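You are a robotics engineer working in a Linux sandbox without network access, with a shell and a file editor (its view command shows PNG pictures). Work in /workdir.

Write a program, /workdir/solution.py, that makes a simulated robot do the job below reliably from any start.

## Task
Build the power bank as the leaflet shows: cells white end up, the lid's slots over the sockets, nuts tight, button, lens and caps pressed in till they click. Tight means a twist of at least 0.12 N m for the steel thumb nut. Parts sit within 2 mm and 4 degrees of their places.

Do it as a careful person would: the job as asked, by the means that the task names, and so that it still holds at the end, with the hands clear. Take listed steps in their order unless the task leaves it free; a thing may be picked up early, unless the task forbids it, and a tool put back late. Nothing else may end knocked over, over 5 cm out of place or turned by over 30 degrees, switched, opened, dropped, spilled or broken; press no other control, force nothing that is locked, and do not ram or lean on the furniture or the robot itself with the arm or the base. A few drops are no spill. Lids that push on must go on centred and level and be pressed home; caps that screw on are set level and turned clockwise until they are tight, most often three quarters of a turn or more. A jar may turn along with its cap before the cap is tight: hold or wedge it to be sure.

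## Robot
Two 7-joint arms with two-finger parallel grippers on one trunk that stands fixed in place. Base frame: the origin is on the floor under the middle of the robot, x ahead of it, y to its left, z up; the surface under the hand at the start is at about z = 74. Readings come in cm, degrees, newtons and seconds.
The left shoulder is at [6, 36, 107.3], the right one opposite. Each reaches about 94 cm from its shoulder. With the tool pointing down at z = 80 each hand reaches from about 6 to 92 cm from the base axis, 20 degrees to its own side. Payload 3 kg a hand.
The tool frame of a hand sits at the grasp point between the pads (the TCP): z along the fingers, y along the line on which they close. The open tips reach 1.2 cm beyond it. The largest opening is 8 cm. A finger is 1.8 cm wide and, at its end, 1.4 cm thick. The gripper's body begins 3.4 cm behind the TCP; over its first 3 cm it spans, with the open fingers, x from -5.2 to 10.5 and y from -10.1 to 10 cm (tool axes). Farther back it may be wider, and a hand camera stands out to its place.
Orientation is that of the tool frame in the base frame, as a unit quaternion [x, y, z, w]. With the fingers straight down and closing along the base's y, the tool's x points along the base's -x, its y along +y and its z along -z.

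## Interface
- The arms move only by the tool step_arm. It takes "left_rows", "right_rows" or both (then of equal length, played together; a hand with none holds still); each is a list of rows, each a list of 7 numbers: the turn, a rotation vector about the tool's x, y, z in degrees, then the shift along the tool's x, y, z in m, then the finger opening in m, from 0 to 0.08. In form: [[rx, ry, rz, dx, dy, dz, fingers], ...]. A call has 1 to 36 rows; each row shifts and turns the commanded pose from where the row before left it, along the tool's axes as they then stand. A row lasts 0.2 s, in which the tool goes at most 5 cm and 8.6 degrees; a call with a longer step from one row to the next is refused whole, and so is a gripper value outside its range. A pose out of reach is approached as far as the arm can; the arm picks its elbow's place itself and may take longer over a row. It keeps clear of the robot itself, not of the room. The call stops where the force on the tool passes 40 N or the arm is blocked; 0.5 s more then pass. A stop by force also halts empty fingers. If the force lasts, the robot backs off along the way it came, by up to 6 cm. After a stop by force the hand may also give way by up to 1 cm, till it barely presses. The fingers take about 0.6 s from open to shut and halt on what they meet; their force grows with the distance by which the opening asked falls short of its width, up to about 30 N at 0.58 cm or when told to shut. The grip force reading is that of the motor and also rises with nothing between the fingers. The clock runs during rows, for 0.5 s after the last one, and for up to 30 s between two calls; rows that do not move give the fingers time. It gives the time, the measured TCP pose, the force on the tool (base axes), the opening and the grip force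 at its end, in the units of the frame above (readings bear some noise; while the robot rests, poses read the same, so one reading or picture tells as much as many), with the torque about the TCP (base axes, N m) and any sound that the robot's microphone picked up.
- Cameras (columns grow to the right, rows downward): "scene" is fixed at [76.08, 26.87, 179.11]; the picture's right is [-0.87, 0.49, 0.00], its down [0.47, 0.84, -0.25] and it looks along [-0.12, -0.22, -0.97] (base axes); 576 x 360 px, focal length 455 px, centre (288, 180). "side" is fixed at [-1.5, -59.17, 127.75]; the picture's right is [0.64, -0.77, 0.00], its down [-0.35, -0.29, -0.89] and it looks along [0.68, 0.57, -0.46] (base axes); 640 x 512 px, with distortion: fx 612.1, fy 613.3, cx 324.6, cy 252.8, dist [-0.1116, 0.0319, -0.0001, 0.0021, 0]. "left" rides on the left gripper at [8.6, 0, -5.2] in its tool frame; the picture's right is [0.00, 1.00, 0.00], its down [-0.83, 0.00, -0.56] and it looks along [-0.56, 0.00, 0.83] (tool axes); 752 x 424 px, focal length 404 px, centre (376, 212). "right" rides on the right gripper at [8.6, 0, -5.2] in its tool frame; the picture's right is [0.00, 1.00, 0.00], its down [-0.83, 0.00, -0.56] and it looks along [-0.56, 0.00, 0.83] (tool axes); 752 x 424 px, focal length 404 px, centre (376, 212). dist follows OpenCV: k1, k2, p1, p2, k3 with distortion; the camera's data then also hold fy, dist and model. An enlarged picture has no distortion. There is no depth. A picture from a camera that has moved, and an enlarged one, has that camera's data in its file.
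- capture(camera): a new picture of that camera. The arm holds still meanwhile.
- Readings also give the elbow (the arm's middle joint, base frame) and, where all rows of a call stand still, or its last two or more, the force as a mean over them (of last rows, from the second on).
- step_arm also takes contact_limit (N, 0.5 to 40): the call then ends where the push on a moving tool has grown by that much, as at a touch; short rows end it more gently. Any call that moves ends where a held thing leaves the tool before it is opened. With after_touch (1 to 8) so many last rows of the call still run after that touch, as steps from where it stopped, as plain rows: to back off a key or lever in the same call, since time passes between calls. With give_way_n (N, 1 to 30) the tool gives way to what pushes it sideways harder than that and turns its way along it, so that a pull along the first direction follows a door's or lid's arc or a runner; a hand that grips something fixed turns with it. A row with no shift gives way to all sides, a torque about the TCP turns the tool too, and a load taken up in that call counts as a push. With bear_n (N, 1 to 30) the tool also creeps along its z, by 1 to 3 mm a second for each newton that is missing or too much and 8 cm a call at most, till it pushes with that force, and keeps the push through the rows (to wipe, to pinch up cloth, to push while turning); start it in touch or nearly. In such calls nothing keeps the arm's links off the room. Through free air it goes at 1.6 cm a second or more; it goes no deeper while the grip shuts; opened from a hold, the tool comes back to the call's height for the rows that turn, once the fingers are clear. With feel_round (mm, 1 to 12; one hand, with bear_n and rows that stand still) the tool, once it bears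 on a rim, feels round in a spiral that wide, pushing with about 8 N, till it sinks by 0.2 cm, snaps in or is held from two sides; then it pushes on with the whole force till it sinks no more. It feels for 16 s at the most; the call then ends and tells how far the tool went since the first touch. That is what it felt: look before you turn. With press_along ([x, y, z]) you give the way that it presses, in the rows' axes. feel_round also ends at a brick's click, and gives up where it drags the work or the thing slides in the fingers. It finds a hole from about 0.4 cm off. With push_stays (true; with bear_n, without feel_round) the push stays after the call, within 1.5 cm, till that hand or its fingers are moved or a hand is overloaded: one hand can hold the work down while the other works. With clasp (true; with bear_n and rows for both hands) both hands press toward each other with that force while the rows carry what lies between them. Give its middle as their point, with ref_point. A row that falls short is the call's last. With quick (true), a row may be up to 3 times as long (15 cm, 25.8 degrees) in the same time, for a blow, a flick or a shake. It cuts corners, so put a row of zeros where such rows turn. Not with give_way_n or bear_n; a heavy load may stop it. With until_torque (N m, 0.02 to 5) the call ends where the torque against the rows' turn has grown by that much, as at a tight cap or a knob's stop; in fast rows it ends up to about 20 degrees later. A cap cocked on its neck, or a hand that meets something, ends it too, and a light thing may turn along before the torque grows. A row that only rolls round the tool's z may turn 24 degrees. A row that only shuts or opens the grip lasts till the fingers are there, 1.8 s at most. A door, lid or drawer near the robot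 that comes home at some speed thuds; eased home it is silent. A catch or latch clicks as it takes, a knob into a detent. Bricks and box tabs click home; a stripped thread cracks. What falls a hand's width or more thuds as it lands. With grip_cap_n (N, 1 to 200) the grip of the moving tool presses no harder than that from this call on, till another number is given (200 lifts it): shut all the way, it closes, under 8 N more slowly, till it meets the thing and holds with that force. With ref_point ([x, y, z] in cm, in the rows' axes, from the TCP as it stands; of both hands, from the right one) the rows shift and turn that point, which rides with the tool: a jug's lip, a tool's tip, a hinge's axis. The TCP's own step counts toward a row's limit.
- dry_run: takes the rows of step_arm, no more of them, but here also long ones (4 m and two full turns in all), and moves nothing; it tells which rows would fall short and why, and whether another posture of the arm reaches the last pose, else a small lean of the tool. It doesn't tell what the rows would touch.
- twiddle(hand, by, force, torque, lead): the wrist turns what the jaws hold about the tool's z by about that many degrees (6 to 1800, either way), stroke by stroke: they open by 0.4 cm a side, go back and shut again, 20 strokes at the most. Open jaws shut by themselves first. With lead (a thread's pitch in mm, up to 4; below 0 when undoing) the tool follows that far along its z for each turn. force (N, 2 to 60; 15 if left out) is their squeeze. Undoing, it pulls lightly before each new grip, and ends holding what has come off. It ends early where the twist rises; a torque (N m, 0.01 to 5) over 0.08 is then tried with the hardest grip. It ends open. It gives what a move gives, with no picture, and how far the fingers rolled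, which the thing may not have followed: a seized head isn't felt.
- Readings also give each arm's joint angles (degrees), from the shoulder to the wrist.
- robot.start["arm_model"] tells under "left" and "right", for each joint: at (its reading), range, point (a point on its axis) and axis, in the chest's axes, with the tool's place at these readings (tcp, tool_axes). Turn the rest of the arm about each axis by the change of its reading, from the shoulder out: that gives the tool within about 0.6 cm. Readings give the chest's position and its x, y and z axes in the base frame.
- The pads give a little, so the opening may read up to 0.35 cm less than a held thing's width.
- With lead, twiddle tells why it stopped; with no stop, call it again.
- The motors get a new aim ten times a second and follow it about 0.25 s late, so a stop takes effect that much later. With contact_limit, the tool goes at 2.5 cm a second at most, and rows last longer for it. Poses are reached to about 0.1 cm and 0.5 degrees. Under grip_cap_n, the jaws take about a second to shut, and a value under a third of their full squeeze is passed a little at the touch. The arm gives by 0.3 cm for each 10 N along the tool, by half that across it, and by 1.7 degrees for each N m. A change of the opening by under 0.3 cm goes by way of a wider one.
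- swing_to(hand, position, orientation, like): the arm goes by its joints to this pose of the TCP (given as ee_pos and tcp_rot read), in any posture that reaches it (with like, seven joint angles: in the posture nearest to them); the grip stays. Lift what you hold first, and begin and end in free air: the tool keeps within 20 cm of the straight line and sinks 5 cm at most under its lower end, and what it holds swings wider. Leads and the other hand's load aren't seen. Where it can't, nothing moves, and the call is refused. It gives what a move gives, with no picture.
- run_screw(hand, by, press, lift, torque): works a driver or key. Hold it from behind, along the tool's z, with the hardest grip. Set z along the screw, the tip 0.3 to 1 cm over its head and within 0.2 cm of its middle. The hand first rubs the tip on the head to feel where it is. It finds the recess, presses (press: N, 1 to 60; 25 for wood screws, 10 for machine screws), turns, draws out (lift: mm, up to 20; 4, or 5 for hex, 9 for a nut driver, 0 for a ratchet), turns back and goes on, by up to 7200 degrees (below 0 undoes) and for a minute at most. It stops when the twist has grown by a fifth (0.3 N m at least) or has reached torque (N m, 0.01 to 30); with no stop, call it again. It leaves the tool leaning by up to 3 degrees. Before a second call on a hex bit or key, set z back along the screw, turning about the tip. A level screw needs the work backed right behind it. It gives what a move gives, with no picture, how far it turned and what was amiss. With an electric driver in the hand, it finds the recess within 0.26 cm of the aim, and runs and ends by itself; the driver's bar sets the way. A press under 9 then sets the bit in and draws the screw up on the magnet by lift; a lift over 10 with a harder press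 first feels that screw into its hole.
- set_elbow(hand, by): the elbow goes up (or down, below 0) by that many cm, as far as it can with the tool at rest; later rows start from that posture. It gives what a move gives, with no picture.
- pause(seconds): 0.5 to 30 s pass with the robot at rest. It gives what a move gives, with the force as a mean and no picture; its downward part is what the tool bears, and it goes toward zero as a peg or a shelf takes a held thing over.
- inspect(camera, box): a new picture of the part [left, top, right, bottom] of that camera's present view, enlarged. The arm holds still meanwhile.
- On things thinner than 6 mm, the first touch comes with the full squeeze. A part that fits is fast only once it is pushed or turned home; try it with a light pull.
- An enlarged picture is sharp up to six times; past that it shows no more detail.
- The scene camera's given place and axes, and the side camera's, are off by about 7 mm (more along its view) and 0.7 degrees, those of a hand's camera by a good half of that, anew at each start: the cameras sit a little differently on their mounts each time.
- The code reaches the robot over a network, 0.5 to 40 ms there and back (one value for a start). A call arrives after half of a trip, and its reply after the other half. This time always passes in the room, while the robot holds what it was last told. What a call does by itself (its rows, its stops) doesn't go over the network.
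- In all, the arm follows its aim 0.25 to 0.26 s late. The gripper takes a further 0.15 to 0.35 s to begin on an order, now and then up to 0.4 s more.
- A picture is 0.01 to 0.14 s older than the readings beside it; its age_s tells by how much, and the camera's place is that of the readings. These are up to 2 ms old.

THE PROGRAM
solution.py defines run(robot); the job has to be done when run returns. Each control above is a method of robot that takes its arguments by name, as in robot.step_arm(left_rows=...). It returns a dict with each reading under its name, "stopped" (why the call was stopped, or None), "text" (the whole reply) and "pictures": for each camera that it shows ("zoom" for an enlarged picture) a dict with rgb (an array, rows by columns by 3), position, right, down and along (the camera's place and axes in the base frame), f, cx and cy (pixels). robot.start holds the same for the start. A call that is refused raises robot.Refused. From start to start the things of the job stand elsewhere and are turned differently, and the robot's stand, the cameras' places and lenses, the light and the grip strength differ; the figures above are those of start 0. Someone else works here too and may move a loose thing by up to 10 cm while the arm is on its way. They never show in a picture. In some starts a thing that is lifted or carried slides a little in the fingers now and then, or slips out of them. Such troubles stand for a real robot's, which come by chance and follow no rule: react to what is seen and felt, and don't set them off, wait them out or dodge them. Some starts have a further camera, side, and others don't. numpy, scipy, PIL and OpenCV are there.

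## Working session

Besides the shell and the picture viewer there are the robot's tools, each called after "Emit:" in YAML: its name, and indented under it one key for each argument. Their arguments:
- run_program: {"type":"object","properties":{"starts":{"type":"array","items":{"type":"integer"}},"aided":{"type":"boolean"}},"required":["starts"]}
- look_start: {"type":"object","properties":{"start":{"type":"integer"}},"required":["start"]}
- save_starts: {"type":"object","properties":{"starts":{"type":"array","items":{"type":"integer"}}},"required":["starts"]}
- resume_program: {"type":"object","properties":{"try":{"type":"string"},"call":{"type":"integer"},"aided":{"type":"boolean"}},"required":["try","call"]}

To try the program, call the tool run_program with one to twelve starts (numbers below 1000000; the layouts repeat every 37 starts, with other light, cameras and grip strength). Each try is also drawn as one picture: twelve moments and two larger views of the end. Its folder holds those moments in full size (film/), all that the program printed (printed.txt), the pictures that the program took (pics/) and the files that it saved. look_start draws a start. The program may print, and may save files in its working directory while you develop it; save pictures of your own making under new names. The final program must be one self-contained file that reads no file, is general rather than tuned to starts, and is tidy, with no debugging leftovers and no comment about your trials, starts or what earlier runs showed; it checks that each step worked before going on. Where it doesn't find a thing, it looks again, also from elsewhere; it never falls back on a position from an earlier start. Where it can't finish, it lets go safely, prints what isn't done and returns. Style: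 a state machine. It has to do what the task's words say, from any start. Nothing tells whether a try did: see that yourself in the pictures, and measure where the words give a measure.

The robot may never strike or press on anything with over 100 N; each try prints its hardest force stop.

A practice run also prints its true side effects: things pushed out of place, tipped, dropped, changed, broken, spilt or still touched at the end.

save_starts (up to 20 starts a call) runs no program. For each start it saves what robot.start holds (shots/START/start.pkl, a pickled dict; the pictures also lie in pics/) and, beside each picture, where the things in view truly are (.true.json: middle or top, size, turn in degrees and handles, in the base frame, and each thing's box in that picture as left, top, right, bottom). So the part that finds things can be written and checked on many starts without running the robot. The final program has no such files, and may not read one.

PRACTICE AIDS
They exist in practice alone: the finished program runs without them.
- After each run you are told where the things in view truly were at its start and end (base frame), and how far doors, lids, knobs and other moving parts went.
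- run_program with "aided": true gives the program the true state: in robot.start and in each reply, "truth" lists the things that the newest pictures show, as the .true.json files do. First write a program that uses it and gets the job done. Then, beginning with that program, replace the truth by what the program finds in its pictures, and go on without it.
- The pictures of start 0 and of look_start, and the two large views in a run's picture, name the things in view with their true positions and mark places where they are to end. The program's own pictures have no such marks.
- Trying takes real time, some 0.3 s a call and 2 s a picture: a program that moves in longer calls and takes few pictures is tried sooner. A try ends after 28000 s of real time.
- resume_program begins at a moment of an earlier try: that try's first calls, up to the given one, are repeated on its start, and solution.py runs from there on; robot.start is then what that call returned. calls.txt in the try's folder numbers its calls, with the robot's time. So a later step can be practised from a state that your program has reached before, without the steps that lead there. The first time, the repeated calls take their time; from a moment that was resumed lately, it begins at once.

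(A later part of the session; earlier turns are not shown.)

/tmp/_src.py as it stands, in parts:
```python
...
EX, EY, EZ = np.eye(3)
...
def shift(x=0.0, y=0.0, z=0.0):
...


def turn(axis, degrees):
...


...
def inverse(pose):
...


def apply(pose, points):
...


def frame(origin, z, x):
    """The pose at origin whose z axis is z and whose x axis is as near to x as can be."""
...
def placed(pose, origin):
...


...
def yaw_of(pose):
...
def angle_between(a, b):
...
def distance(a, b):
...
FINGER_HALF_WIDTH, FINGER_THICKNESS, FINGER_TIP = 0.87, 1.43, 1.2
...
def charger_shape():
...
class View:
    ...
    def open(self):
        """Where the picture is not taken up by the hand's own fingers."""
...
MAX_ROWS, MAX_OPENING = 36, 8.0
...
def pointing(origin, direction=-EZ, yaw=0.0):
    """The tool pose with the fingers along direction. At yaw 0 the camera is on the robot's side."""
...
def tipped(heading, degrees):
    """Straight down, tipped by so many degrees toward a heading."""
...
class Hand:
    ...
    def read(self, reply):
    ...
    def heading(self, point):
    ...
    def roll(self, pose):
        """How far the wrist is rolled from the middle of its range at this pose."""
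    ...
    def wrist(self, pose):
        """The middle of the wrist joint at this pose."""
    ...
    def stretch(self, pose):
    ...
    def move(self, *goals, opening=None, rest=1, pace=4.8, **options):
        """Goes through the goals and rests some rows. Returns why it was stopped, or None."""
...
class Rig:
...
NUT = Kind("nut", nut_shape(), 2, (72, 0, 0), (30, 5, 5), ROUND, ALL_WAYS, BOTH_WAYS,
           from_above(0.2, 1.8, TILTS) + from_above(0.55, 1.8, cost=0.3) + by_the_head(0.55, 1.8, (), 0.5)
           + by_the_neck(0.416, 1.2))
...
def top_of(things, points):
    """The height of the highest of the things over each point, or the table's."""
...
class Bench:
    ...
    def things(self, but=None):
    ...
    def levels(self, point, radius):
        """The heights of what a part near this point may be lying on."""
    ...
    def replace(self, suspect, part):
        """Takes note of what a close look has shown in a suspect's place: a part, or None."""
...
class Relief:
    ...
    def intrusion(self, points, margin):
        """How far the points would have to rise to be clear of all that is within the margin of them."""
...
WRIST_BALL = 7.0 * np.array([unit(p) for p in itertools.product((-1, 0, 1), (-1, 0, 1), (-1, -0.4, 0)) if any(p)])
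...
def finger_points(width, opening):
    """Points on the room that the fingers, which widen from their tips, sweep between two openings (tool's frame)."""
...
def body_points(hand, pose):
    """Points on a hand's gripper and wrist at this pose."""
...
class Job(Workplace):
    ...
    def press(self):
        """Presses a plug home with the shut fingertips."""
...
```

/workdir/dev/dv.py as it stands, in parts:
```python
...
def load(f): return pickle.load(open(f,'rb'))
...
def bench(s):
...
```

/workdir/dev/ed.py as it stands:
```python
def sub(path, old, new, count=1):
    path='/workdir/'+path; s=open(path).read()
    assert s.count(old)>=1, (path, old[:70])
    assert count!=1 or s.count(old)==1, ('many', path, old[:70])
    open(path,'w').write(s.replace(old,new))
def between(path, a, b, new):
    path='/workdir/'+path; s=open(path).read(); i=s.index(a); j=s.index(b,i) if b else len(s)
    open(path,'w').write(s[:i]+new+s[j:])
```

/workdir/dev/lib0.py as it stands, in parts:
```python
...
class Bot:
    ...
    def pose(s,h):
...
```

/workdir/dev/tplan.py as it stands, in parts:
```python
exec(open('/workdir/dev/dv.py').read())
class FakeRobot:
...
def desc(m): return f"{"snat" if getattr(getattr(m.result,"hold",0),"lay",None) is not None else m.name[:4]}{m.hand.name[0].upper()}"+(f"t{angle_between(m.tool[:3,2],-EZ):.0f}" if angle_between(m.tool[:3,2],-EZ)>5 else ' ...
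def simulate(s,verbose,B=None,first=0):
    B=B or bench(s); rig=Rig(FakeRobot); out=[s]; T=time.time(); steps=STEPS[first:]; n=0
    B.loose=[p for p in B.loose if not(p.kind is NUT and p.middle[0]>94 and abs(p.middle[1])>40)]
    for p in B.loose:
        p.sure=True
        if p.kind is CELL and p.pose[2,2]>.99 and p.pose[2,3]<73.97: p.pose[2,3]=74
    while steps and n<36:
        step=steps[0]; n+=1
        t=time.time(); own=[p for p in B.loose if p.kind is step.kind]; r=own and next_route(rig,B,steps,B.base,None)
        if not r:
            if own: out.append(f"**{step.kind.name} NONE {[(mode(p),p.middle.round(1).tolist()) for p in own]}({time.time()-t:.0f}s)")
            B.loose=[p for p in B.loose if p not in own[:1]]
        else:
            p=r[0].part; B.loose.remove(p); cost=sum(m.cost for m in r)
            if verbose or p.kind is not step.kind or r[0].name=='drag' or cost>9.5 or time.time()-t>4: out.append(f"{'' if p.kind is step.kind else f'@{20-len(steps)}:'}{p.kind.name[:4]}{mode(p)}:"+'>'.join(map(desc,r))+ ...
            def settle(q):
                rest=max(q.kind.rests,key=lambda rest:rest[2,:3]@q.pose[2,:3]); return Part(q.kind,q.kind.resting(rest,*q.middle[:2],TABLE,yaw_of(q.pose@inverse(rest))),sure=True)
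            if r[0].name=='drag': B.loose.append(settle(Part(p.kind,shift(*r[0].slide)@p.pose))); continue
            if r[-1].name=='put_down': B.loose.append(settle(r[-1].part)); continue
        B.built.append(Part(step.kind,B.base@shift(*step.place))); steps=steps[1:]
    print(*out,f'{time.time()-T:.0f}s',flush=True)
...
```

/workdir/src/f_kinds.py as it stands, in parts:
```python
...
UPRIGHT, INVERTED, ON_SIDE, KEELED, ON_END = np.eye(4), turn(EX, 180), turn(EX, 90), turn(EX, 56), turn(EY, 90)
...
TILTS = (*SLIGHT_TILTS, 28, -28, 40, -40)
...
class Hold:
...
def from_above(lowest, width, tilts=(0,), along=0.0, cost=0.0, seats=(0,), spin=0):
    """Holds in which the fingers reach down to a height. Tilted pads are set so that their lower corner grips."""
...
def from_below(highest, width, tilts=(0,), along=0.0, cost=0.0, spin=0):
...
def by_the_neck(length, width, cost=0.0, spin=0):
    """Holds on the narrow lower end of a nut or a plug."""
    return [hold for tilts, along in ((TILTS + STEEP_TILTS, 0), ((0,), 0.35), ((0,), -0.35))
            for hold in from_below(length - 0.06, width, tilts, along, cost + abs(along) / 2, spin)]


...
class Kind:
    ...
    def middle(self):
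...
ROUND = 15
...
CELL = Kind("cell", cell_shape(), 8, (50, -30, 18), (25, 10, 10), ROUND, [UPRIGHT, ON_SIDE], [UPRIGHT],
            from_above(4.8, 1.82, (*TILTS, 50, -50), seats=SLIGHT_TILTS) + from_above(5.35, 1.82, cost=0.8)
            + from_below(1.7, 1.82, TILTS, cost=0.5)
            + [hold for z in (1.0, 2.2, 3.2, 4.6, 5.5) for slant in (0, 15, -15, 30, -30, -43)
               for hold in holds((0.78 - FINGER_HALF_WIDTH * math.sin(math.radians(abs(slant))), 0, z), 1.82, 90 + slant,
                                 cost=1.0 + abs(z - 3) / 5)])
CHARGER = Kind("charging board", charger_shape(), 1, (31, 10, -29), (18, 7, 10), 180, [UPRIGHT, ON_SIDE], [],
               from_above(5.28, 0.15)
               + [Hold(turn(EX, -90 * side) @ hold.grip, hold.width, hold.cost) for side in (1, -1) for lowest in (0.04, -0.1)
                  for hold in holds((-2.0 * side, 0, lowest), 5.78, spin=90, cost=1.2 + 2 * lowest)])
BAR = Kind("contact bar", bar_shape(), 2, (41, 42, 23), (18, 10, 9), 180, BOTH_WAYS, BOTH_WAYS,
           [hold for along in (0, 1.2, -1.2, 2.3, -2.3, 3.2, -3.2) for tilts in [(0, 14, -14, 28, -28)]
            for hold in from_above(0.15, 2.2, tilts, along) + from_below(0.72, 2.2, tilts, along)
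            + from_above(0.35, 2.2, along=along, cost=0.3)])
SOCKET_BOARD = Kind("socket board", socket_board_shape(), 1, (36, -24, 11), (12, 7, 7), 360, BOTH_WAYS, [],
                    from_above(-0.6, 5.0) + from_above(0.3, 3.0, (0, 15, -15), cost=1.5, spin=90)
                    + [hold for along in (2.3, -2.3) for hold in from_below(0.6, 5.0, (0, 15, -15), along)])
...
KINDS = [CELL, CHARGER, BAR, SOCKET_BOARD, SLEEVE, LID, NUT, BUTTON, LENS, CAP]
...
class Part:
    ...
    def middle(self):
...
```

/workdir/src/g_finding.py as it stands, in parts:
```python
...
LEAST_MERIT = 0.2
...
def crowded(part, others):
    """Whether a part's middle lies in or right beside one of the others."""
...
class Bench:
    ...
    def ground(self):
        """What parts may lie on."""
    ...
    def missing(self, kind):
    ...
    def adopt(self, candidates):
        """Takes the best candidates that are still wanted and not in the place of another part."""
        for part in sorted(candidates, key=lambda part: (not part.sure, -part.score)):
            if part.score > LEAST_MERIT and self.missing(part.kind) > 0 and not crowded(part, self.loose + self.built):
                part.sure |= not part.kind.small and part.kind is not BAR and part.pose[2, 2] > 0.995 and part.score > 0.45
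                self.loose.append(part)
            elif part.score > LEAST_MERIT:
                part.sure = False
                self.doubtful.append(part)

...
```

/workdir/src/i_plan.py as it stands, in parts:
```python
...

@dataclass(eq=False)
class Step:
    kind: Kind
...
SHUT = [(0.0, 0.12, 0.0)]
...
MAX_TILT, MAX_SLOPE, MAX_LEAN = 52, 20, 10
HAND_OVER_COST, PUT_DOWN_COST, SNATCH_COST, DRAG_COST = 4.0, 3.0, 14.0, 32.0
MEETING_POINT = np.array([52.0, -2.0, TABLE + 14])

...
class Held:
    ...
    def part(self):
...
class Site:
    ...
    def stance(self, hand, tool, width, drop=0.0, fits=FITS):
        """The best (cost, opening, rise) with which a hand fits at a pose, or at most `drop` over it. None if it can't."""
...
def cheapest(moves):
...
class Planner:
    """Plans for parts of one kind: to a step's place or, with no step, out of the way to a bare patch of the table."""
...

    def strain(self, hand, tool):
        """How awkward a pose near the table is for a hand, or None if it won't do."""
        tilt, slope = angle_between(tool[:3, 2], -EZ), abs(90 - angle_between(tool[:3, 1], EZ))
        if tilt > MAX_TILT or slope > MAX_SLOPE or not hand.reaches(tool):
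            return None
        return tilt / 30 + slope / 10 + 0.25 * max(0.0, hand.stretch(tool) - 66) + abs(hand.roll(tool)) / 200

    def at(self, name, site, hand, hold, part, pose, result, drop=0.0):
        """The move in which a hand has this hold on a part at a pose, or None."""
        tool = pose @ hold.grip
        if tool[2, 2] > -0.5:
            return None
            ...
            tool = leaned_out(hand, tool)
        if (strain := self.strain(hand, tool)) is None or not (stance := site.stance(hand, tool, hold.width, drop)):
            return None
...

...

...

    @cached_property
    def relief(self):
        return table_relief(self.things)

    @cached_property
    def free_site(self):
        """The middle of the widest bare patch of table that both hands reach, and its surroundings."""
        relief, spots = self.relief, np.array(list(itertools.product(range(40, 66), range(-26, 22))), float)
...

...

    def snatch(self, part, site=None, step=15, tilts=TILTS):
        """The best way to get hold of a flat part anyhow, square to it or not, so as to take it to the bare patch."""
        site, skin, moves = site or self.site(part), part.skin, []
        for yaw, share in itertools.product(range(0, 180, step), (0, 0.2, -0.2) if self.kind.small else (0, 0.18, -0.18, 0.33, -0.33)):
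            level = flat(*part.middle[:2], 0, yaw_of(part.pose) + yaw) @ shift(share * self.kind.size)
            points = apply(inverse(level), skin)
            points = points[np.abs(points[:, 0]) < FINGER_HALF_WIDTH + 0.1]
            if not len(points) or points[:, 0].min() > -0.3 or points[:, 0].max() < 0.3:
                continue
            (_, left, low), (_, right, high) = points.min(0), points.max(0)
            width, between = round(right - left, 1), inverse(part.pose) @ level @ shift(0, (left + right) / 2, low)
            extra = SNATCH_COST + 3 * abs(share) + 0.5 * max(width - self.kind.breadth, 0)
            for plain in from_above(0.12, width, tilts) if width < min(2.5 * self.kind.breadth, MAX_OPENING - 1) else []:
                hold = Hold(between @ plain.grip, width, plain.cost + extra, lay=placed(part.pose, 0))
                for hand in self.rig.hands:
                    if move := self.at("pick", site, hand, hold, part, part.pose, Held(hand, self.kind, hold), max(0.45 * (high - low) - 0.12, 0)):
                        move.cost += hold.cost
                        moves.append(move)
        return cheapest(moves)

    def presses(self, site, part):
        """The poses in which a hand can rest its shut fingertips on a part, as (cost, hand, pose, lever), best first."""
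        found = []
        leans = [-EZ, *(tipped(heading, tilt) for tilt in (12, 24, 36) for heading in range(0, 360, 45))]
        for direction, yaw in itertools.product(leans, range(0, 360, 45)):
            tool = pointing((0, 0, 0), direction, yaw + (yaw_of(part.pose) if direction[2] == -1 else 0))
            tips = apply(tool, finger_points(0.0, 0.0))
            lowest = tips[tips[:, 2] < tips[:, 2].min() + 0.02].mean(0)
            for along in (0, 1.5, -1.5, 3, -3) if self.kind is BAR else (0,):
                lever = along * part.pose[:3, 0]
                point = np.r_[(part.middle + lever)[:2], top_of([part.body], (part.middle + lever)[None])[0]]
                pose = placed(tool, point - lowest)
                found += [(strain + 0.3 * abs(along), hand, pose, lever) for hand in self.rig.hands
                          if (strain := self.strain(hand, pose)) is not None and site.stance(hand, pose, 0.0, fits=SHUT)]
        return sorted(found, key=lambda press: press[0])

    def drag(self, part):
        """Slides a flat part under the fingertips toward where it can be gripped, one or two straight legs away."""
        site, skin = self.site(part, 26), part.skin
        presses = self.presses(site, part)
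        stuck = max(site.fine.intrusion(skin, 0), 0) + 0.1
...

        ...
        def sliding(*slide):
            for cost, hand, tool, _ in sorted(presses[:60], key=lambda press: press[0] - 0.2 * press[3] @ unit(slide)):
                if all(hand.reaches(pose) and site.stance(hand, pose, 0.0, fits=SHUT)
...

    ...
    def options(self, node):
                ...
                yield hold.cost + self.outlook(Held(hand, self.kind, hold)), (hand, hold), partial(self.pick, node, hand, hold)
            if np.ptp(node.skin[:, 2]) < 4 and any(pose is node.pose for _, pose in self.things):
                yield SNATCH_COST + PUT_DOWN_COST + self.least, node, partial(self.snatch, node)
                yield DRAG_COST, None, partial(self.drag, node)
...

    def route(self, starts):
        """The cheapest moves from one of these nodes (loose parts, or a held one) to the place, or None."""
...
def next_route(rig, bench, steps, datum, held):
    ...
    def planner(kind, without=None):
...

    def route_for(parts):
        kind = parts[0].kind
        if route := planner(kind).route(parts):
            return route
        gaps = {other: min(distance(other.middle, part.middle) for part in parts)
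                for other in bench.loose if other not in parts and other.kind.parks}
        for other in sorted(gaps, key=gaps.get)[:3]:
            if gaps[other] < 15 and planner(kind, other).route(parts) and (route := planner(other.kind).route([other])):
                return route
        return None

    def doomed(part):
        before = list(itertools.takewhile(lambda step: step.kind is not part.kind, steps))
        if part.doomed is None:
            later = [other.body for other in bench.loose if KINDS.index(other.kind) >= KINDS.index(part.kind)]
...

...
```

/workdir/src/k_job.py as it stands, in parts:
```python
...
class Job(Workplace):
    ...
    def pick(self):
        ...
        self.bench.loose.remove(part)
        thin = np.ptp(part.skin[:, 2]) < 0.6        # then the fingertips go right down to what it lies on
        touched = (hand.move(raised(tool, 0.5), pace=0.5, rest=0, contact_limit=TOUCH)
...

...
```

```bash
cd /workdir; cat > /tmp/e.py <<'EOF'
import sys; sys.path.insert(0,'/workdir/dev')
from ed import *
sub('src/f_kinds.py',"from_below(length - 0.06, width","from_below(length - 0.1, width")
sub('src/f_kinds.py','''@dataclass(eq=False)
class Kind:''','''def charger_holds():
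    """Pinches on the charging board's edges, and spans across its face."""
    def turned(rotation, found):
        return [replace(hold, grip=shift(0, 0, 3) @ rotation @ hold.grip, seats=False) for hold in found]

    slants = (0, 15, -15, 28, -28)
    found = [hold for along in (0, 1.2, -1.2) for hold in from_above(5.28, 0.15, slants, along, abs(along), slants)]
    for angle, along in itertools.product((90, 180), (0, 1.7, -1.7)):
        found += turned(turn(EY, angle), from_above(2.15, 0.15, (0, 28, -28, 50, -50), along, 0.5))
    for (angle, width), along, lowest in itertools.product(((0, 6.0), (90, 5.78)), (0, 1.9, -1.9), (-0.45, -0.15)):
        found += turned(turn(EY, angle) @ ON_SIDE, from_above(lowest, width, (0, 15, -15), along, 1.8 + 3 * lowest))
    return found


@dataclass(eq=False)
class Kind:''')
between('src/f_kinds.py','CHARGER = Kind(','BAR = Kind(','''CHARGER = Kind("charging board", charger_shape(), 1, (31, 10, -29), (18, 7, 10), 180, [UPRIGHT, ON_SIDE], [ON_SIDE], charger_holds())
''')
between('src/i_plan.py','    def snatch(self','    def presses(self','''    def snatch(self, part, site=None, step=15, tilts=TILTS):
        """The best way to get hold of a part anyhow, square to it or not, so as to take it to the bare patch."""
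        site, skin, options = site or self.site(part), part.skin, []
        closings = [turn(EZ, yaw_of(part.pose) + yaw)[:3, 1] for yaw in range(0, 180, step)]
        closings += [axis for axis in part.pose[:3, :3].T if 0.05 < abs(axis[2]) < 0.6]
        for closing, share in itertools.product(closings, (0, 0.2, -0.2) if self.kind.small else (0, 0.18, -0.18, 0.33, -0.33)):
            level = frame(part.middle, EZ - closing[2] * closing, np.cross(closing, EZ)) @ shift(share * self.kind.size)
            points = apply(inverse(level), skin)
            points = points[np.abs(points[:, 0]) < FINGER_HALF_WIDTH + 0.1]
            if not len(points) or points[:, 0].min() > -0.3 or points[:, 0].max() < 0.3:
                continue
            high = points[:, 2].max()
            low = max(points[:, 2].min() - 0.4 * self.kind.thin, high - 0.55 / max(abs(closing[2]), 0.3))
            _, (left, right), _ = np.percentile(points[points[:, 2] >= low], (0, 100), axis=0).T
            width, between = round(right - left, 1), inverse(part.pose) @ level @ shift(0, (left + right) / 2, low)
            skew = min(angle_between(way * closing, axis) for axis in part.pose[:3, :3].T for way in (1, -1))
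            extra = SNATCH_COST + 3 * abs(share) + 0.04 * skew * (self.kind.symmetry > ROUND) + 0.3 * max(width - self.kind.breadth, 0)
            if width < min(2.5 * self.kind.breadth, MAX_OPENING - 0.5):
                options += [(Hold(between @ plain.grip, width, plain.cost + extra, lay=placed(part.pose, 0)), max(0.45 * (high - low) - 0.12, 0))
                            for plain in from_above(0.12, width, tilts)]
        best = None
        for (hold, drop), hand in itertools.product(sorted(options, key=lambda option: option[0].cost), self.rig.hands):
            if (best is None or hold.cost < best.cost) and (move := self.at("pick", site, hand, hold, part, part.pose,
                                                                           Held(hand, self.kind, hold), drop)):
                move.cost += hold.cost
                best = cheapest([best, move])
        return best

''')
sub('src/f_kinds.py','''    @cached_property
    def turns(self):''','''    @cached_property
    def thin(self):
        """Whether it is a plate, past whose edge the fingertips should reach."""
        return self.size > 4 and self.breadth > 4 > np.ptp(self.shape.skin[:, 2]) or self.breadth < 1 < 4 < self.size

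    @cached_property
    def turns(self):''')
sub('src/i_plan.py','''    def strain(self, hand, tool):''','''    def strain(self, hand, tool, max_slope=MAX_SLOPE):''')
sub('src/i_plan.py',"slope > MAX_SLOPE or","slope > max_slope or")
sub('src/i_plan.py',"        if (strain := self.strain(hand, tool)) is None or not (stance := site.stance(hand, tool, hold.width, drop)):","        strain = self.strain(hand, tool, MAX_SLOPE * (1 + hold.rough))\n        if strain is None or not (stance := site.stance(hand, tool, hold.width, drop)):")
sub('src/i_plan.py','''            if np.ptp(node.skin[:, 2]) < 4 and any(pose is node.pose for _, pose in self.things):
''','''            if any(pose is node.pose for _, pose in self.things):
''')
sub('src/i_plan.py',"for tilt in (12, 24, 36) for","for tilt in (12, 24, 36, 48) for")
EOF
python3 /tmp/e.py; export OMP_NUM_THREADS=1; python3 - <<'EOF'
exec(open('/workdir/dev/tplan.py').read())
print([(k.name,k.thin,len(k.holds),round(k.breadth,2)) for k in KINDS])
for s in (187,218,219,186,192): simulate(s,False)
EOF
```

```text
[('cell', False, 102, 1.73), ('charging board', True, 162, 0.76), ('contact bar', False, 154, 2.2), ('socket board', np.True_, 20, 5.0), ('sleeve', False, 54, 5.97), ('lid', np.True_, 26, 6.0), ('nut', False, 88, 1.83), ('button', False, 68, 1.35), ('lens', False, 68, 1.6), ('cap', False, 136, 1.55)]
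187 @0:cap+z:pickR>put_R=3.6 cont+z:dragR[-2, -2]=32.1 **contact bar NONE [('+z', [94.3, -37.8, 74.4])](0s) 11s
218 7s
219 char+z:pickRt15>carrRt15^1.32=12.1 6s
186 @0:cap+z:dragRt12[-3, 0]=34.8(4s) @0:cap+z:snatRt7>put_Rt7=22.8 12s
192 @0:nut+z:dragRt24[-1, 3]=33.8(4s) cont+z:snatRt29>put_Rt29=25.0 slee+y:pickLt50>put_Lt40>pickL>carrL=11.1 12s
```

```bash
cd /workdir; cat > /tmp/e.py <<'EOF'
import sys; sys.path.insert(0,'/workdir/dev')
from ed import *
between('src/f_kinds.py','''    @cached_property
    def thin(self):''','''    @cached_property
    def turns(self):''','')
sub('src/f_kinds.py','''    for (angle, width), along, lowest in itertools.product(((0, 6.0), (90, 5.78)), (0, 1.9, -1.9), (-0.45, -0.15)):
        found += turned(turn(EY, angle) @ ON_SIDE, from_above(lowest, width, (0, 15, -15), along, 1.8 + 3 * lowest))
''','''    for (angle, width), along in itertools.product(((0, 6.0), (90, 5.78)), (0, 1.9, -1.9)):
        found += turned(turn(EY, angle) @ ON_SIDE, from_above(-0.38, width, (0, 15, -15), along, 0.5 + angle / 90))
''')
between('src/i_plan.py','            high = points[:, 2].max()','        best = None\n        for (hold, drop)','''            _, ys, zs = points[points[:, 2] > points[:, 2].max() - 2.4 + 2.5 * abs(closing[2])].T
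            faces = zs[ys < ys.min() + 0.15], zs[ys > ys.max() - 0.15]
            width, height = round(np.ptp(ys), 1), min((face.min() + face.max()) / 2 for face in faces)
            between = inverse(part.pose) @ level @ shift(0, (ys.min() + ys.max()) / 2, height)
            skew = min(angle_between(way * closing, axis) for axis in part.pose[:3, :3].T for way in (1, -1))
            extra = SNATCH_COST + 3 * abs(share) + 0.04 * skew * (self.kind.symmetry > ROUND) + 0.3 * max(width - self.kind.breadth, 0)
            if width < (2.5 * self.kind.breadth if self.kind.small or self.kind is BAR else MAX_OPENING - 0.5):
                options += [Hold(between @ plain.grip, width, plain.cost + extra, lay=placed(part.pose, 0))
                            for plain in from_above(-0.32, width, tilts)]
''')
between('src/i_plan.py','        for (hold, drop), hand in','                move.cost += hold.cost\n                best = cheapest','''        for hold, hand in itertools.product(sorted(options, key=lambda hold: hold.cost), self.rig.hands):
            held = Held(hand, self.kind, hold)
            if (best is None or hold.cost < best.cost) and (move := self.at("pick", site, hand, hold, part, part.pose, held, 0.3)):
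''')
sub('src/k_job.py',"thin = np.ptp(part.skin[:, 2]) < 0.6        # then the fingertips go right down to what it lies on","thin = part.kind in (CHARGER, SOCKET_BOARD) and part.middle[2] < self.bench.levels(part.middle, 0)[0] + 0.7")
EOF
python3 /tmp/e.py; export OMP_NUM_THREADS=1; python3 - <<'EOF'
exec(open('/workdir/dev/tplan.py').read())
B=bench(187); rig=Rig(FakeRobot)
p=[p for p in B.loose if p.kind is BAR and p.middle[0]>90][0]
B.loose=[q for q in B.loose if q.kind not in (CELL,CHARGER)]
for d in (0,-2,-4,-6,-8,-10):
    q=Part(BAR,shift(d,d if d>-3 else -2)@p.pose); P=Planner(rig,B.things(but=p)+[q.body],BAR)
    site=P.site(q,26); pr=P.presses(site,q); m=P.snatch(q); dr=P.drag(q)
    print(d,len(pr),[(round(c,1),round(angle_between(t[:3,2],-EZ))) for c,h,t,l in pr[:3]],m and (desc(m),round(m.cost,1),m.result.hold.width),dr and desc(dr))
EOF
```

```text
0 0 [] None None
-2 3 [(3.4, 36), (3.6, 48), (4.0, 36)] None dragRt36[-9, -8]
-4 16 [(2.6, 24), (2.9, 36), (3.0, 24)] ('snatRt23', np.float64(20.4), np.float64(5.4)) dragRt36[-6, 2]
-6 42 [(1.8, 24), (2.1, 24), (2.4, 24)] ('snatRt16', np.float64(19.9), np.float64(5.4)) dragRt36[-4, 2]
-8 85 [(1.5, 12), (1.8, 12), (1.9, 36)] ('snatRt10', np.float64(17.1), np.float64(2.2)) dragRt12[-3, 2]
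-10 202 [(0.9, 12), (1.0, 12), (1.2, 0)] ('snatR', np.float64(15.7), np.float64(2.2)) dragRt12[-1, 3]
```

```bash
cd /workdir; cat > /tmp/e.py <<'EOF'
import sys; sys.path.insert(0,'/workdir/dev')
from ed import *
between('src/i_plan.py','''        leans = [-EZ, *(tipped(heading, tilt)''','''        return sorted(found, key=lambda press: press[0])''','''        outward = min(self.rig.hands, key=lambda hand: distance(hand.shoulder, part.middle)).heading(part.middle)
        leans = [-EZ, *(tipped(outward + heading, tilt) for tilt in (12, 24, 36, 48) for heading in range(0, 360, 45)),
                 *(tipped(outward, tilt) for tilt in (30, 33, 39, 42))]
        levers = [along * part.pose[:3, 0] for along in ((0, 1.5, -1.5, 3, -3) if self.kind.size > 5 else (0,))]
        points = [np.r_[(part.middle + lever)[:2], top_of([part.body], (part.middle + lever)[None])[0]] for lever in levers]
        for direction, yaw in itertools.product(leans, range(0, 360, 45)):
            tool = pointing((0, 0, 0), direction, yaw + (yaw_of(part.pose) if direction[2] == -1 else outward))
            tips = apply(tool, finger_points(0.0, 0.0))
            lowest = tips[tips[:, 2] < tips[:, 2].min() + 0.02].mean(0)
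            for lever, point in zip(levers, points):
                pose = placed(tool, point - lowest)
                found += [(strain + 0.3 * math.hypot(*lever), hand, pose, lever) for hand in self.rig.hands
                          if (strain := self.strain(hand, pose)) is not None and site.stance(hand, pose, 0.0, fits=SHUT)]
''')
EOF
python3 /tmp/e.py; export OMP_NUM_THREADS=1; cat > /tmp/t.py <<'EOF'
exec(open('/workdir/dev/tplan.py').read())
B=bench(187); rig=Rig(FakeRobot)
p=[p for p in B.loose if p.kind is BAR and p.middle[0]>90][0]
B.loose=[q for q in B.loose if q.kind not in (CELL,CHARGER)]
for d in (0,-1):
    q=Part(BAR,shift(d,0)@p.pose); P=Planner(rig,B.things(but=p)+[q.body],BAR)
    site=P.site(q,26); pr=P.presses(site,q); m=P.snatch(q); dr=P.drag(q)
    print(d,len(pr),[(round(c,1),round(angle_between(t[:3,2],-EZ)),round(h.stretch(t),1)) for c,h,t,l in pr[:5]],m and (desc(m),round(m.cost,1),m.result.hold.width),dr and desc(dr))
h=rig.right; site=P.site(q,26)
for tilt in (30,36,39,42,48):
    t=pointing((93.6-1.2*math.sin(math.radians(tilt))+.7,-35,74.86+1.2+.5),tipped(0,tilt),180)
    b=body_points(h,t); print(tilt,h.stretch(t),h.wrist(t),site.coarse.intrusion(b[:-len(WRIST_BALL)],.25),site.coarse.intrusion(b[-len(WRIST_BALL):],.25))
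EOF
python3 /tmp/t.py; grep -l . runs/*_start187/printed.txt; python3 -c "
import json,glob
for f in glob.glob('/workdir/shots/2/pics/*scene*true.json')[:1]:
    d=json.load(open(f)); print([ (t['name'],t['centre']) for t in (d['things'] if isinstance(d,dict) else d) if 'bar' in t['name']])"
```

```text
0 0 [] None None
-1 0 [] None None
30 71.75888368177594 [ 75.68  -35.145  90.174] 11.930224320492286 -7.8011631457973465
36 70.87345121223842 [ 74.251 -35.167  88.216] 11.076483667826608 -5.843549543733417
39 70.54998217181162 [ 73.618 -35.181  87.188] 10.666003651540862 -4.815568932326798
42 70.30859684206149 [ 73.041 -35.198  86.131] 10.266395954300592 -3.7585277870564937
48 70.07691562629374 [ 72.065 -35.247  83.941] 9.499386594916416 -1.569064532780672
runs/032_start187/printed.txt
[('contact bar', [94.2, -37.8, 74.4]), ('contact bar', [71.4, -49.9, 74.4])]
```

```bash
cd /workdir; export OMP_NUM_THREADS=1; cat > /tmp/t.py <<'EOF'
exec(open('/workdir/dev/tplan.py').read())
B=bench(187); rig=Rig(FakeRobot)
q=[p for p in B.loose if p.kind is BAR and p.middle[0]>90][0]
B.loose=[p for p in B.loose if p.kind not in (CELL,CHARGER)]
P=Planner(rig,B.things(),BAR); site=P.site(q,26); h=rig.right; out=[]
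for hd,tilt,yaw in itertools.product(range(-10,61,5),range(24,58,3),[*range(-60,61,15),*range(120,241,15)]):
    tool=pointing((0,0,0),tipped(hd,tilt),yaw+hd); tips=apply(tool,finger_points(0.,0.)); lowest=tips[tips[:,2]<tips[:,2].min()+.02].mean(0)
    for al,ac in itertools.product((0,1.5,-1.5,3,-3),(0,.6,-.6)):
        pose=placed(tool,apply(q.pose,(al,ac,.86))-lowest)
        s=h.stretch(pose)
        if s<71.8 and abs(h.roll(pose))<150 and (i:=site.coarse.intrusion(body_points(h,pose),.25))<-.15: out.append((round(s,1),hd,tilt,yaw,al,ac,round(float(site.coarse.intrusion(body_points(h,pose),.5)),1)))
print(len(out),sorted(out)[:25])
EOF
time python3 /tmp/t.py
```

```text
75 [(70.1, 25, 57, 165, -1.5, 0.6, 1.4), (70.2, 25, 54, 165, -1.5, 0.6, 1.9), (70.5, 20, 57, 165, -3, 0.6, -0.2), (70.5, 25, 57, 165, -3, 0.6, -0.2), (70.6, 20, 54, 165, -3, 0.6, -0.6), (70.6, 25, 57, 165, -1.5, 0, 2.4), (70.7, 15, 51, 165, -3, 0.6, -0.7), (70.7, 20, 51, 165, -3, 0.6, -1.0), (70.7, 25, 54, 165, -3, 0.6, -0.6), (70.8, 25, 51, 165, -3, 0.6, -1.0), (70.9, 15, 48, 165, -3, 0.6, 5.8), (70.9, 20, 48, 165, -3, 0.6, -1.3), (71.0, -10, 48, 195, -3, 0.6, 0.4), (71.0, 5, 48, 180, -3, 0.6, -0.2), (71.0, 10, 48, 180, -3, 0.6, -0.7), (71.0, 20, 57, 165, -3, 0, -0.2), (71.0, 25, 48, 165, -3, 0.6, -1.3), (71.1, -10, 45, 195, -3, 0.6, -0.4), (71.1, 0, 45, 180, -3, 0.6, 2.1), (71.1, 5, 45, 180, -3, 0.6, -1.2), (71.1, 15, 45, 165, -3, 0.6, 6.9), (71.1, 20, 45, 165, -3, 0.6, -1.7), (71.1, 20, 54, 165, -3, 0, -0.6), (71.1, 25, 57, 165, -3, 0, -0.2), (71.2, -5, 45, 195, -3, 0.6, -1.2)]
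real	0m3.801s
user	0m3.442s
sys	0m0.068s
```

```bash
cd /workdir; cat > /tmp/e.py <<'EOF'
import sys; sys.path.insert(0,'/workdir/dev')
from ed import *
between('src/i_plan.py','''    def presses(self''','''    def drag(self''','''    def presses(self, site, part):
        """Poses in which a hand can rest its shut fingertips on a part, as (cost, hand, pose, lever), best first."""
        found = []
        outward = min(self.rig.hands, key=lambda hand: distance(hand.shoulder, part.middle)).heading(part.middle)
        leans = [-EZ, *(tipped(outward + heading, tilt) for tilt in (12, 24, 36, 48) for heading in range(0, 360, 45)),
                 *(tipped(outward + heading, tilt) for tilt in (30, 39, 42, 45, 51) for heading in (-10, 0, 10))]
        levers = [part.pose[:3, :2] @ spot for spot in itertools.product((0, 1.5, -1.5, 3, -3), (0, 0.65, -0.65))] \\
            if self.kind is BAR else [np.zeros(3)]
        points = [np.r_[(part.middle + lever)[:2], top_of([part.body], (part.middle + lever)[None])[0]] for lever in levers]
        for direction, yaw in itertools.product(leans, range(0, 360, 45)):
            tool = pointing((0, 0, 0), direction, yaw + (yaw_of(part.pose) if direction[2] == -1 else outward))
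            tips = apply(tool, finger_points(0.0, 0.0))
            lowest = tips[tips[:, 2] < tips[:, 2].min() + 0.02].mean(0)
            for hand, (lever, point) in itertools.product(self.rig.hands, zip(levers, points)):
                if (strain := self.strain(hand, pose := placed(tool, point - lowest))) is not None:
                    found.append((strain + 0.3 * math.hypot(*lever) + 2 * abs(lever @ part.pose[:3, 1]), hand, pose, lever))
        fitting = (press for press in sorted(found, key=lambda press: press[0]) if site.stance(*press[1:3], 0.0, fits=SHUT))
        return list(itertools.islice(fitting, 60))

''')
sub('src/i_plan.py',"sorted(presses[:60], key","sorted(presses, key")
sub('src/g_finding.py',"            if part.score > LEAST_MERIT and self.missing(part.kind) > 0 and not crowded(part, self.loose + self.built):","            if part.score <= LEAST_MERIT or part.middle[2] < top_of(self.ground(), part.middle[None])[0]:\n                continue\n            if self.missing(part.kind) > 0 and not crowded(part, self.loose + self.built):")
sub('src/g_finding.py',"            elif part.score > LEAST_MERIT:\n","            else:\n")
sub('dev/tplan.py',"B.loose=[p for p in B.loose if not(p.kind is NUT and p.middle[0]>94 and abs(p.middle[1])>40)]","B.loose=[p for p in B.loose if not(p.kind is NUT and p.middle[0]>94 and abs(p.middle[1])>40) and p.middle[2]>top_of(B.ground(),p.middle[None])[0]]")
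EOF
python3 /tmp/e.py; export OMP_NUM_THREADS=1; time dev/tp
```

```text
185 cont+z:snatRt7>put_Rt7=23.4 8s
186 **cap NONE [('+z', [78.2, -5.0, 74.5])](1s) 16s
187 @0:cap+z:pickR>put_R=3.6 cont+z:dragR[-2, -2]=32.1(10s) cont+z:dragRt45[-6, -1]=37.7(8s) cont+z:snatRt18>put_Rt18=26.0 27s
188 8s
189 cont+z:pickLt28>put_Lt28>pickR>carrR^0.61=10.0 7s
190 cell+z:pickLt21>put_Lt15>pickR>carrR^1.25=10.5 9s
191 @0:cont+z~8:dragR[6, 1]=32.4 9s
192 @0:nut+z:dragRt24[-4, 2]=34.9 @0:nut+z:pickR>put_R=4.3 cont+z:snatRt29>put_Rt29=25.2 slee+y:pickLt50>put_Lt40>pickL>carrL=11.1 11s
193 @0:cap-z:pickR>put_R=3.5 lens-z:pickRt28>handLt94>carrL=9.6 12s
194 6s
195 @0:cap+z:pickLt7>put_Lt7=5.7 8s
196 8s
197 @0:cont+z:pickR>put_R=3.8 cont+z:snatRt7>put_Rt7=22.9 8s
198 @0:cap+y:snatRt7>put_Rt7=21.2 cell+z:pickLt47>put_Lt47>pickL>carrL^1.25=12.6 cap+y:pickR>handLt45>put_L>pickL>carrL=15.1(4s) 14s
199 12s
200 @0:lens-z:pickRt17>put_Rt7=7.3 cell+z:pickRt23>put_Rt15>pickR>carrR^1.25=10.8 11s
201 6s
202 @0:cont-z:dragRt12[1, -12]=35.3(5s) cell+z:pickRt13>put_Rt7>pickR>carrR^1.25=9.7 cont+z~40:snatR>put_R=21.9 cont-z:snatRt40>put_Rt40=27.1 18s
203 @0:cont+z:snatLt7>put_Lt7=22.2 @0:cap-z:pickLt15>put_Lt15=5.0 10s
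204 7s
205 @0:cont+z:snatR>put_R=22.0 nut+y:pickR>handLt45>put_L>pickR>carrR=12.2(4s) 11s
206 @0:cap+z:snatRt28>put_Rt28=24.7 cell+z:pickLt33>put_Lt28>pickR>carrR^1.25=12.1 cell+z:pickRt32>put_Rt28>pickR>carrR^1.25=12.3 lens+y:pickLt18>handRt83>carrRt15=11.4 cap+z:pickRt43>put_Rt40>pickR>carrR=12.6 9s
207 butt-z:pickRt40>handLt90>carrLt28=10.8 8s
208 @0:lens-z:pickR>put_R=6.9 @0:nut+y:snatRt15>put_Rt15=21.5 nut+y:pickR>handLt45>put_L>pickR>carrR=11.8(4s) 14s
209 cell+z:pickRt23>put_Rt15>pickR>carrR^1.25=10.5 cont+z:snatRt16>put_Rt16=24.7 9s
210 9s
211 7s
212 7s
213 @0:cont+z:snatR>put_R=22.9 10s
214 @0:cap+z:pickLt15>put_Lt15=5.2 9s
215 cont+z:snatRt21>put_Rt21^0.02=24.3 9s
216 @0:cont+z:snatRt7>put_Rt7=24.2 cont+z~24:snatR>put_R=20.3 nut+y:pickR>handLt45>handRt90>carrR=13.6 12s
217 cap+z:pickRt40>put_Rt40>pickL>carrL=13.2 12s
218 8s
219 char+z:pickRt15>carrRt15^1.32=12.1 6s
220 6s
221 @0:cont+z:snatRt24>put_Rt24=24.7 8s
real	3m6.638s
user	5m23.113s
sys	0m0.817s
```

```bash
cd /workdir; cat > /tmp/e.py <<'EOF'
import sys; sys.path.insert(0,'/workdir/dev')
from ed import *
sub('src/i_plan.py',"min((face.min() + face.max()) / 2 for face in faces)","min(face.min() + 0.6 * np.ptp(face) for face in faces)")
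sub('src/i_plan.py',"from_above(-0.32, width, tilts)]","from_above(-0.38, width, tilts)]")
sub('src/i_plan.py','part, part.pose, held, 0.3)):','part, part.pose, held, 0.36)):')
between('src/i_plan.py','''    def route_for(parts):''','''    def doomed(part):''','''    def route_for(parts):
        def merit(route):
            return 0 if not route else 1 if route[0].name == "drag" else 2

        best = planner(parts[0].kind).route(parts)
        gaps = {other: min(distance(other.middle, part.middle) for part in parts)
                for other in bench.loose if other not in parts and other.kind.parks}
        for other in sorted(gaps, key=gaps.get)[:3 * (merit(best) < 2)]:
            if gaps[other] < 15 and merit(planner(parts[0].kind, other).route(parts)) > merit(best):
                if merit(aside := Planner(rig, bench.things(), other.kind).route([other])) > merit(best):
                    return aside
        return best

''')
EOF
python3 /tmp/e.py; export OMP_NUM_THREADS=1; (python3 dev/tplan.py 186 191 192 &  python3 dev/tplan.py 202 187 206; wait)
```

```text
186 @0:cap+z:snatLt20>put_Lt20=29.6 11s
202 @0:char+z:pickR>put_R=6.8(7s) @0:cont-z:snatRt40>put_Rt40=28.1 cell+z:pickRt13>put_Rt7>pickR>carrR^1.25=10.2 cont+z~40:snatR>put_R=21.9 19s
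191 @0:cont+z~8:dragR[6, 1]=32.4(9s) 16s
192 @0:nut+z:dragRt24[-4, 2]=34.9(5s) @0:nut+z:pickR>put_R=4.3 cont+z:snatRt29>put_Rt29=25.1 slee+y:pickLt50>put_Lt40>pickL>carrL=11.1 16s
187 @0:cap+z:pickR>put_R=3.6 cont+z:dragR[-2, -2]=32.1(23s) cont+z:dragRt45[-6, -1]=37.7(9s) cont+z:snatRt18>put_Rt18=25.9 42s
206 @0:cap+z:snatRt28>put_Rt28=24.6 cell+z:pickLt33>put_Lt28>pickR>carrR^1.25=12.1 cell+z:pickRt32>put_Rt28>pickR>carrR^1.25=12.3 lens+y:pickLt18>handRt83>carrRt15=11.4 cap+z:pickRt43>put_Rt40>pickR>carrR=12.6 12s
```

```bash
cd /workdir; cat > /tmp/e.py <<'EOF'
import sys; sys.path.insert(0,'/workdir/dev')
from ed import *
sub('src/f_kinds.py',"[UPRIGHT, ON_SIDE], [ON_SIDE], charger_holds())","[UPRIGHT, ON_SIDE], [], charger_holds())")
between('src/i_plan.py','''    def route_for(parts):''','''    def doomed(part):''','''    def route_for(parts):
        def cost(route):
            return sum(move.cost for move in route) if route else math.inf

        best = planner(parts[0].kind).route(parts)
        gaps = {other: min(distance(other.middle, part.middle) for part in parts)
                for other in bench.loose if other not in parts and other.kind.parks}
        for other in sorted(gaps, key=gaps.get)[:3] if cost(best) > AWKWARD else []:
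            if gaps[other] < 15 and (then := cost(planner(parts[0].kind, other).route(parts))) < cost(best) - PUT_DOWN_COST:
                if cost(aside := Planner(rig, bench.things(), other.kind).route([other])) + then < cost(best):
                    return aside
        return best

''')
sub('src/i_plan.py',"MEETING_POINT = ","AWKWARD = 25.0          # the cost from which it may pay to move a neighbour away first\nMEETING_POINT = ")
EOF
python3 /tmp/e.py; export OMP_NUM_THREADS=1; python3 dev/tplan.py 186 202 & python3 dev/cases.py 191,cont 192,nut,78,-4 187,cont,71,-49 202,cont,87,-24; python3 - <<'EOF'
exec(open('/workdir/dev/tplan.py').read())
B=bench(191)
for p in B.loose:
    if p.kind is BAR: print(p.pose, p.skin[:,2].min())
EOF
wait
```

```text
[[ 0.993 -0.116  0.017 71.352]
 [ 0.118  0.983 -0.139 -3.926]
 [-0.001  0.14   0.99  74.2  ]
 [ 0.     0.     0.     1.   ]] 74.04386718178452
[[  0.209  -0.978   0.     43.676]
 [  0.978   0.209  -0.    -24.069]
 [  0.      0.      1.     74.006]
 [  0.      0.      0.      1.   ]] 74.00407890735525
186 @0:cap+z:snatR>put_R=23.9 11s
202 @0:cont-z:dragRt12[1, -12]=35.3(4s) cell+z:pickRt13>put_Rt7>pickR>carrR^1.25=9.7 cont+z~40:snatR>put_R=21.9 cont-z:snatRt17>put_Rt17=25.8 16s
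```

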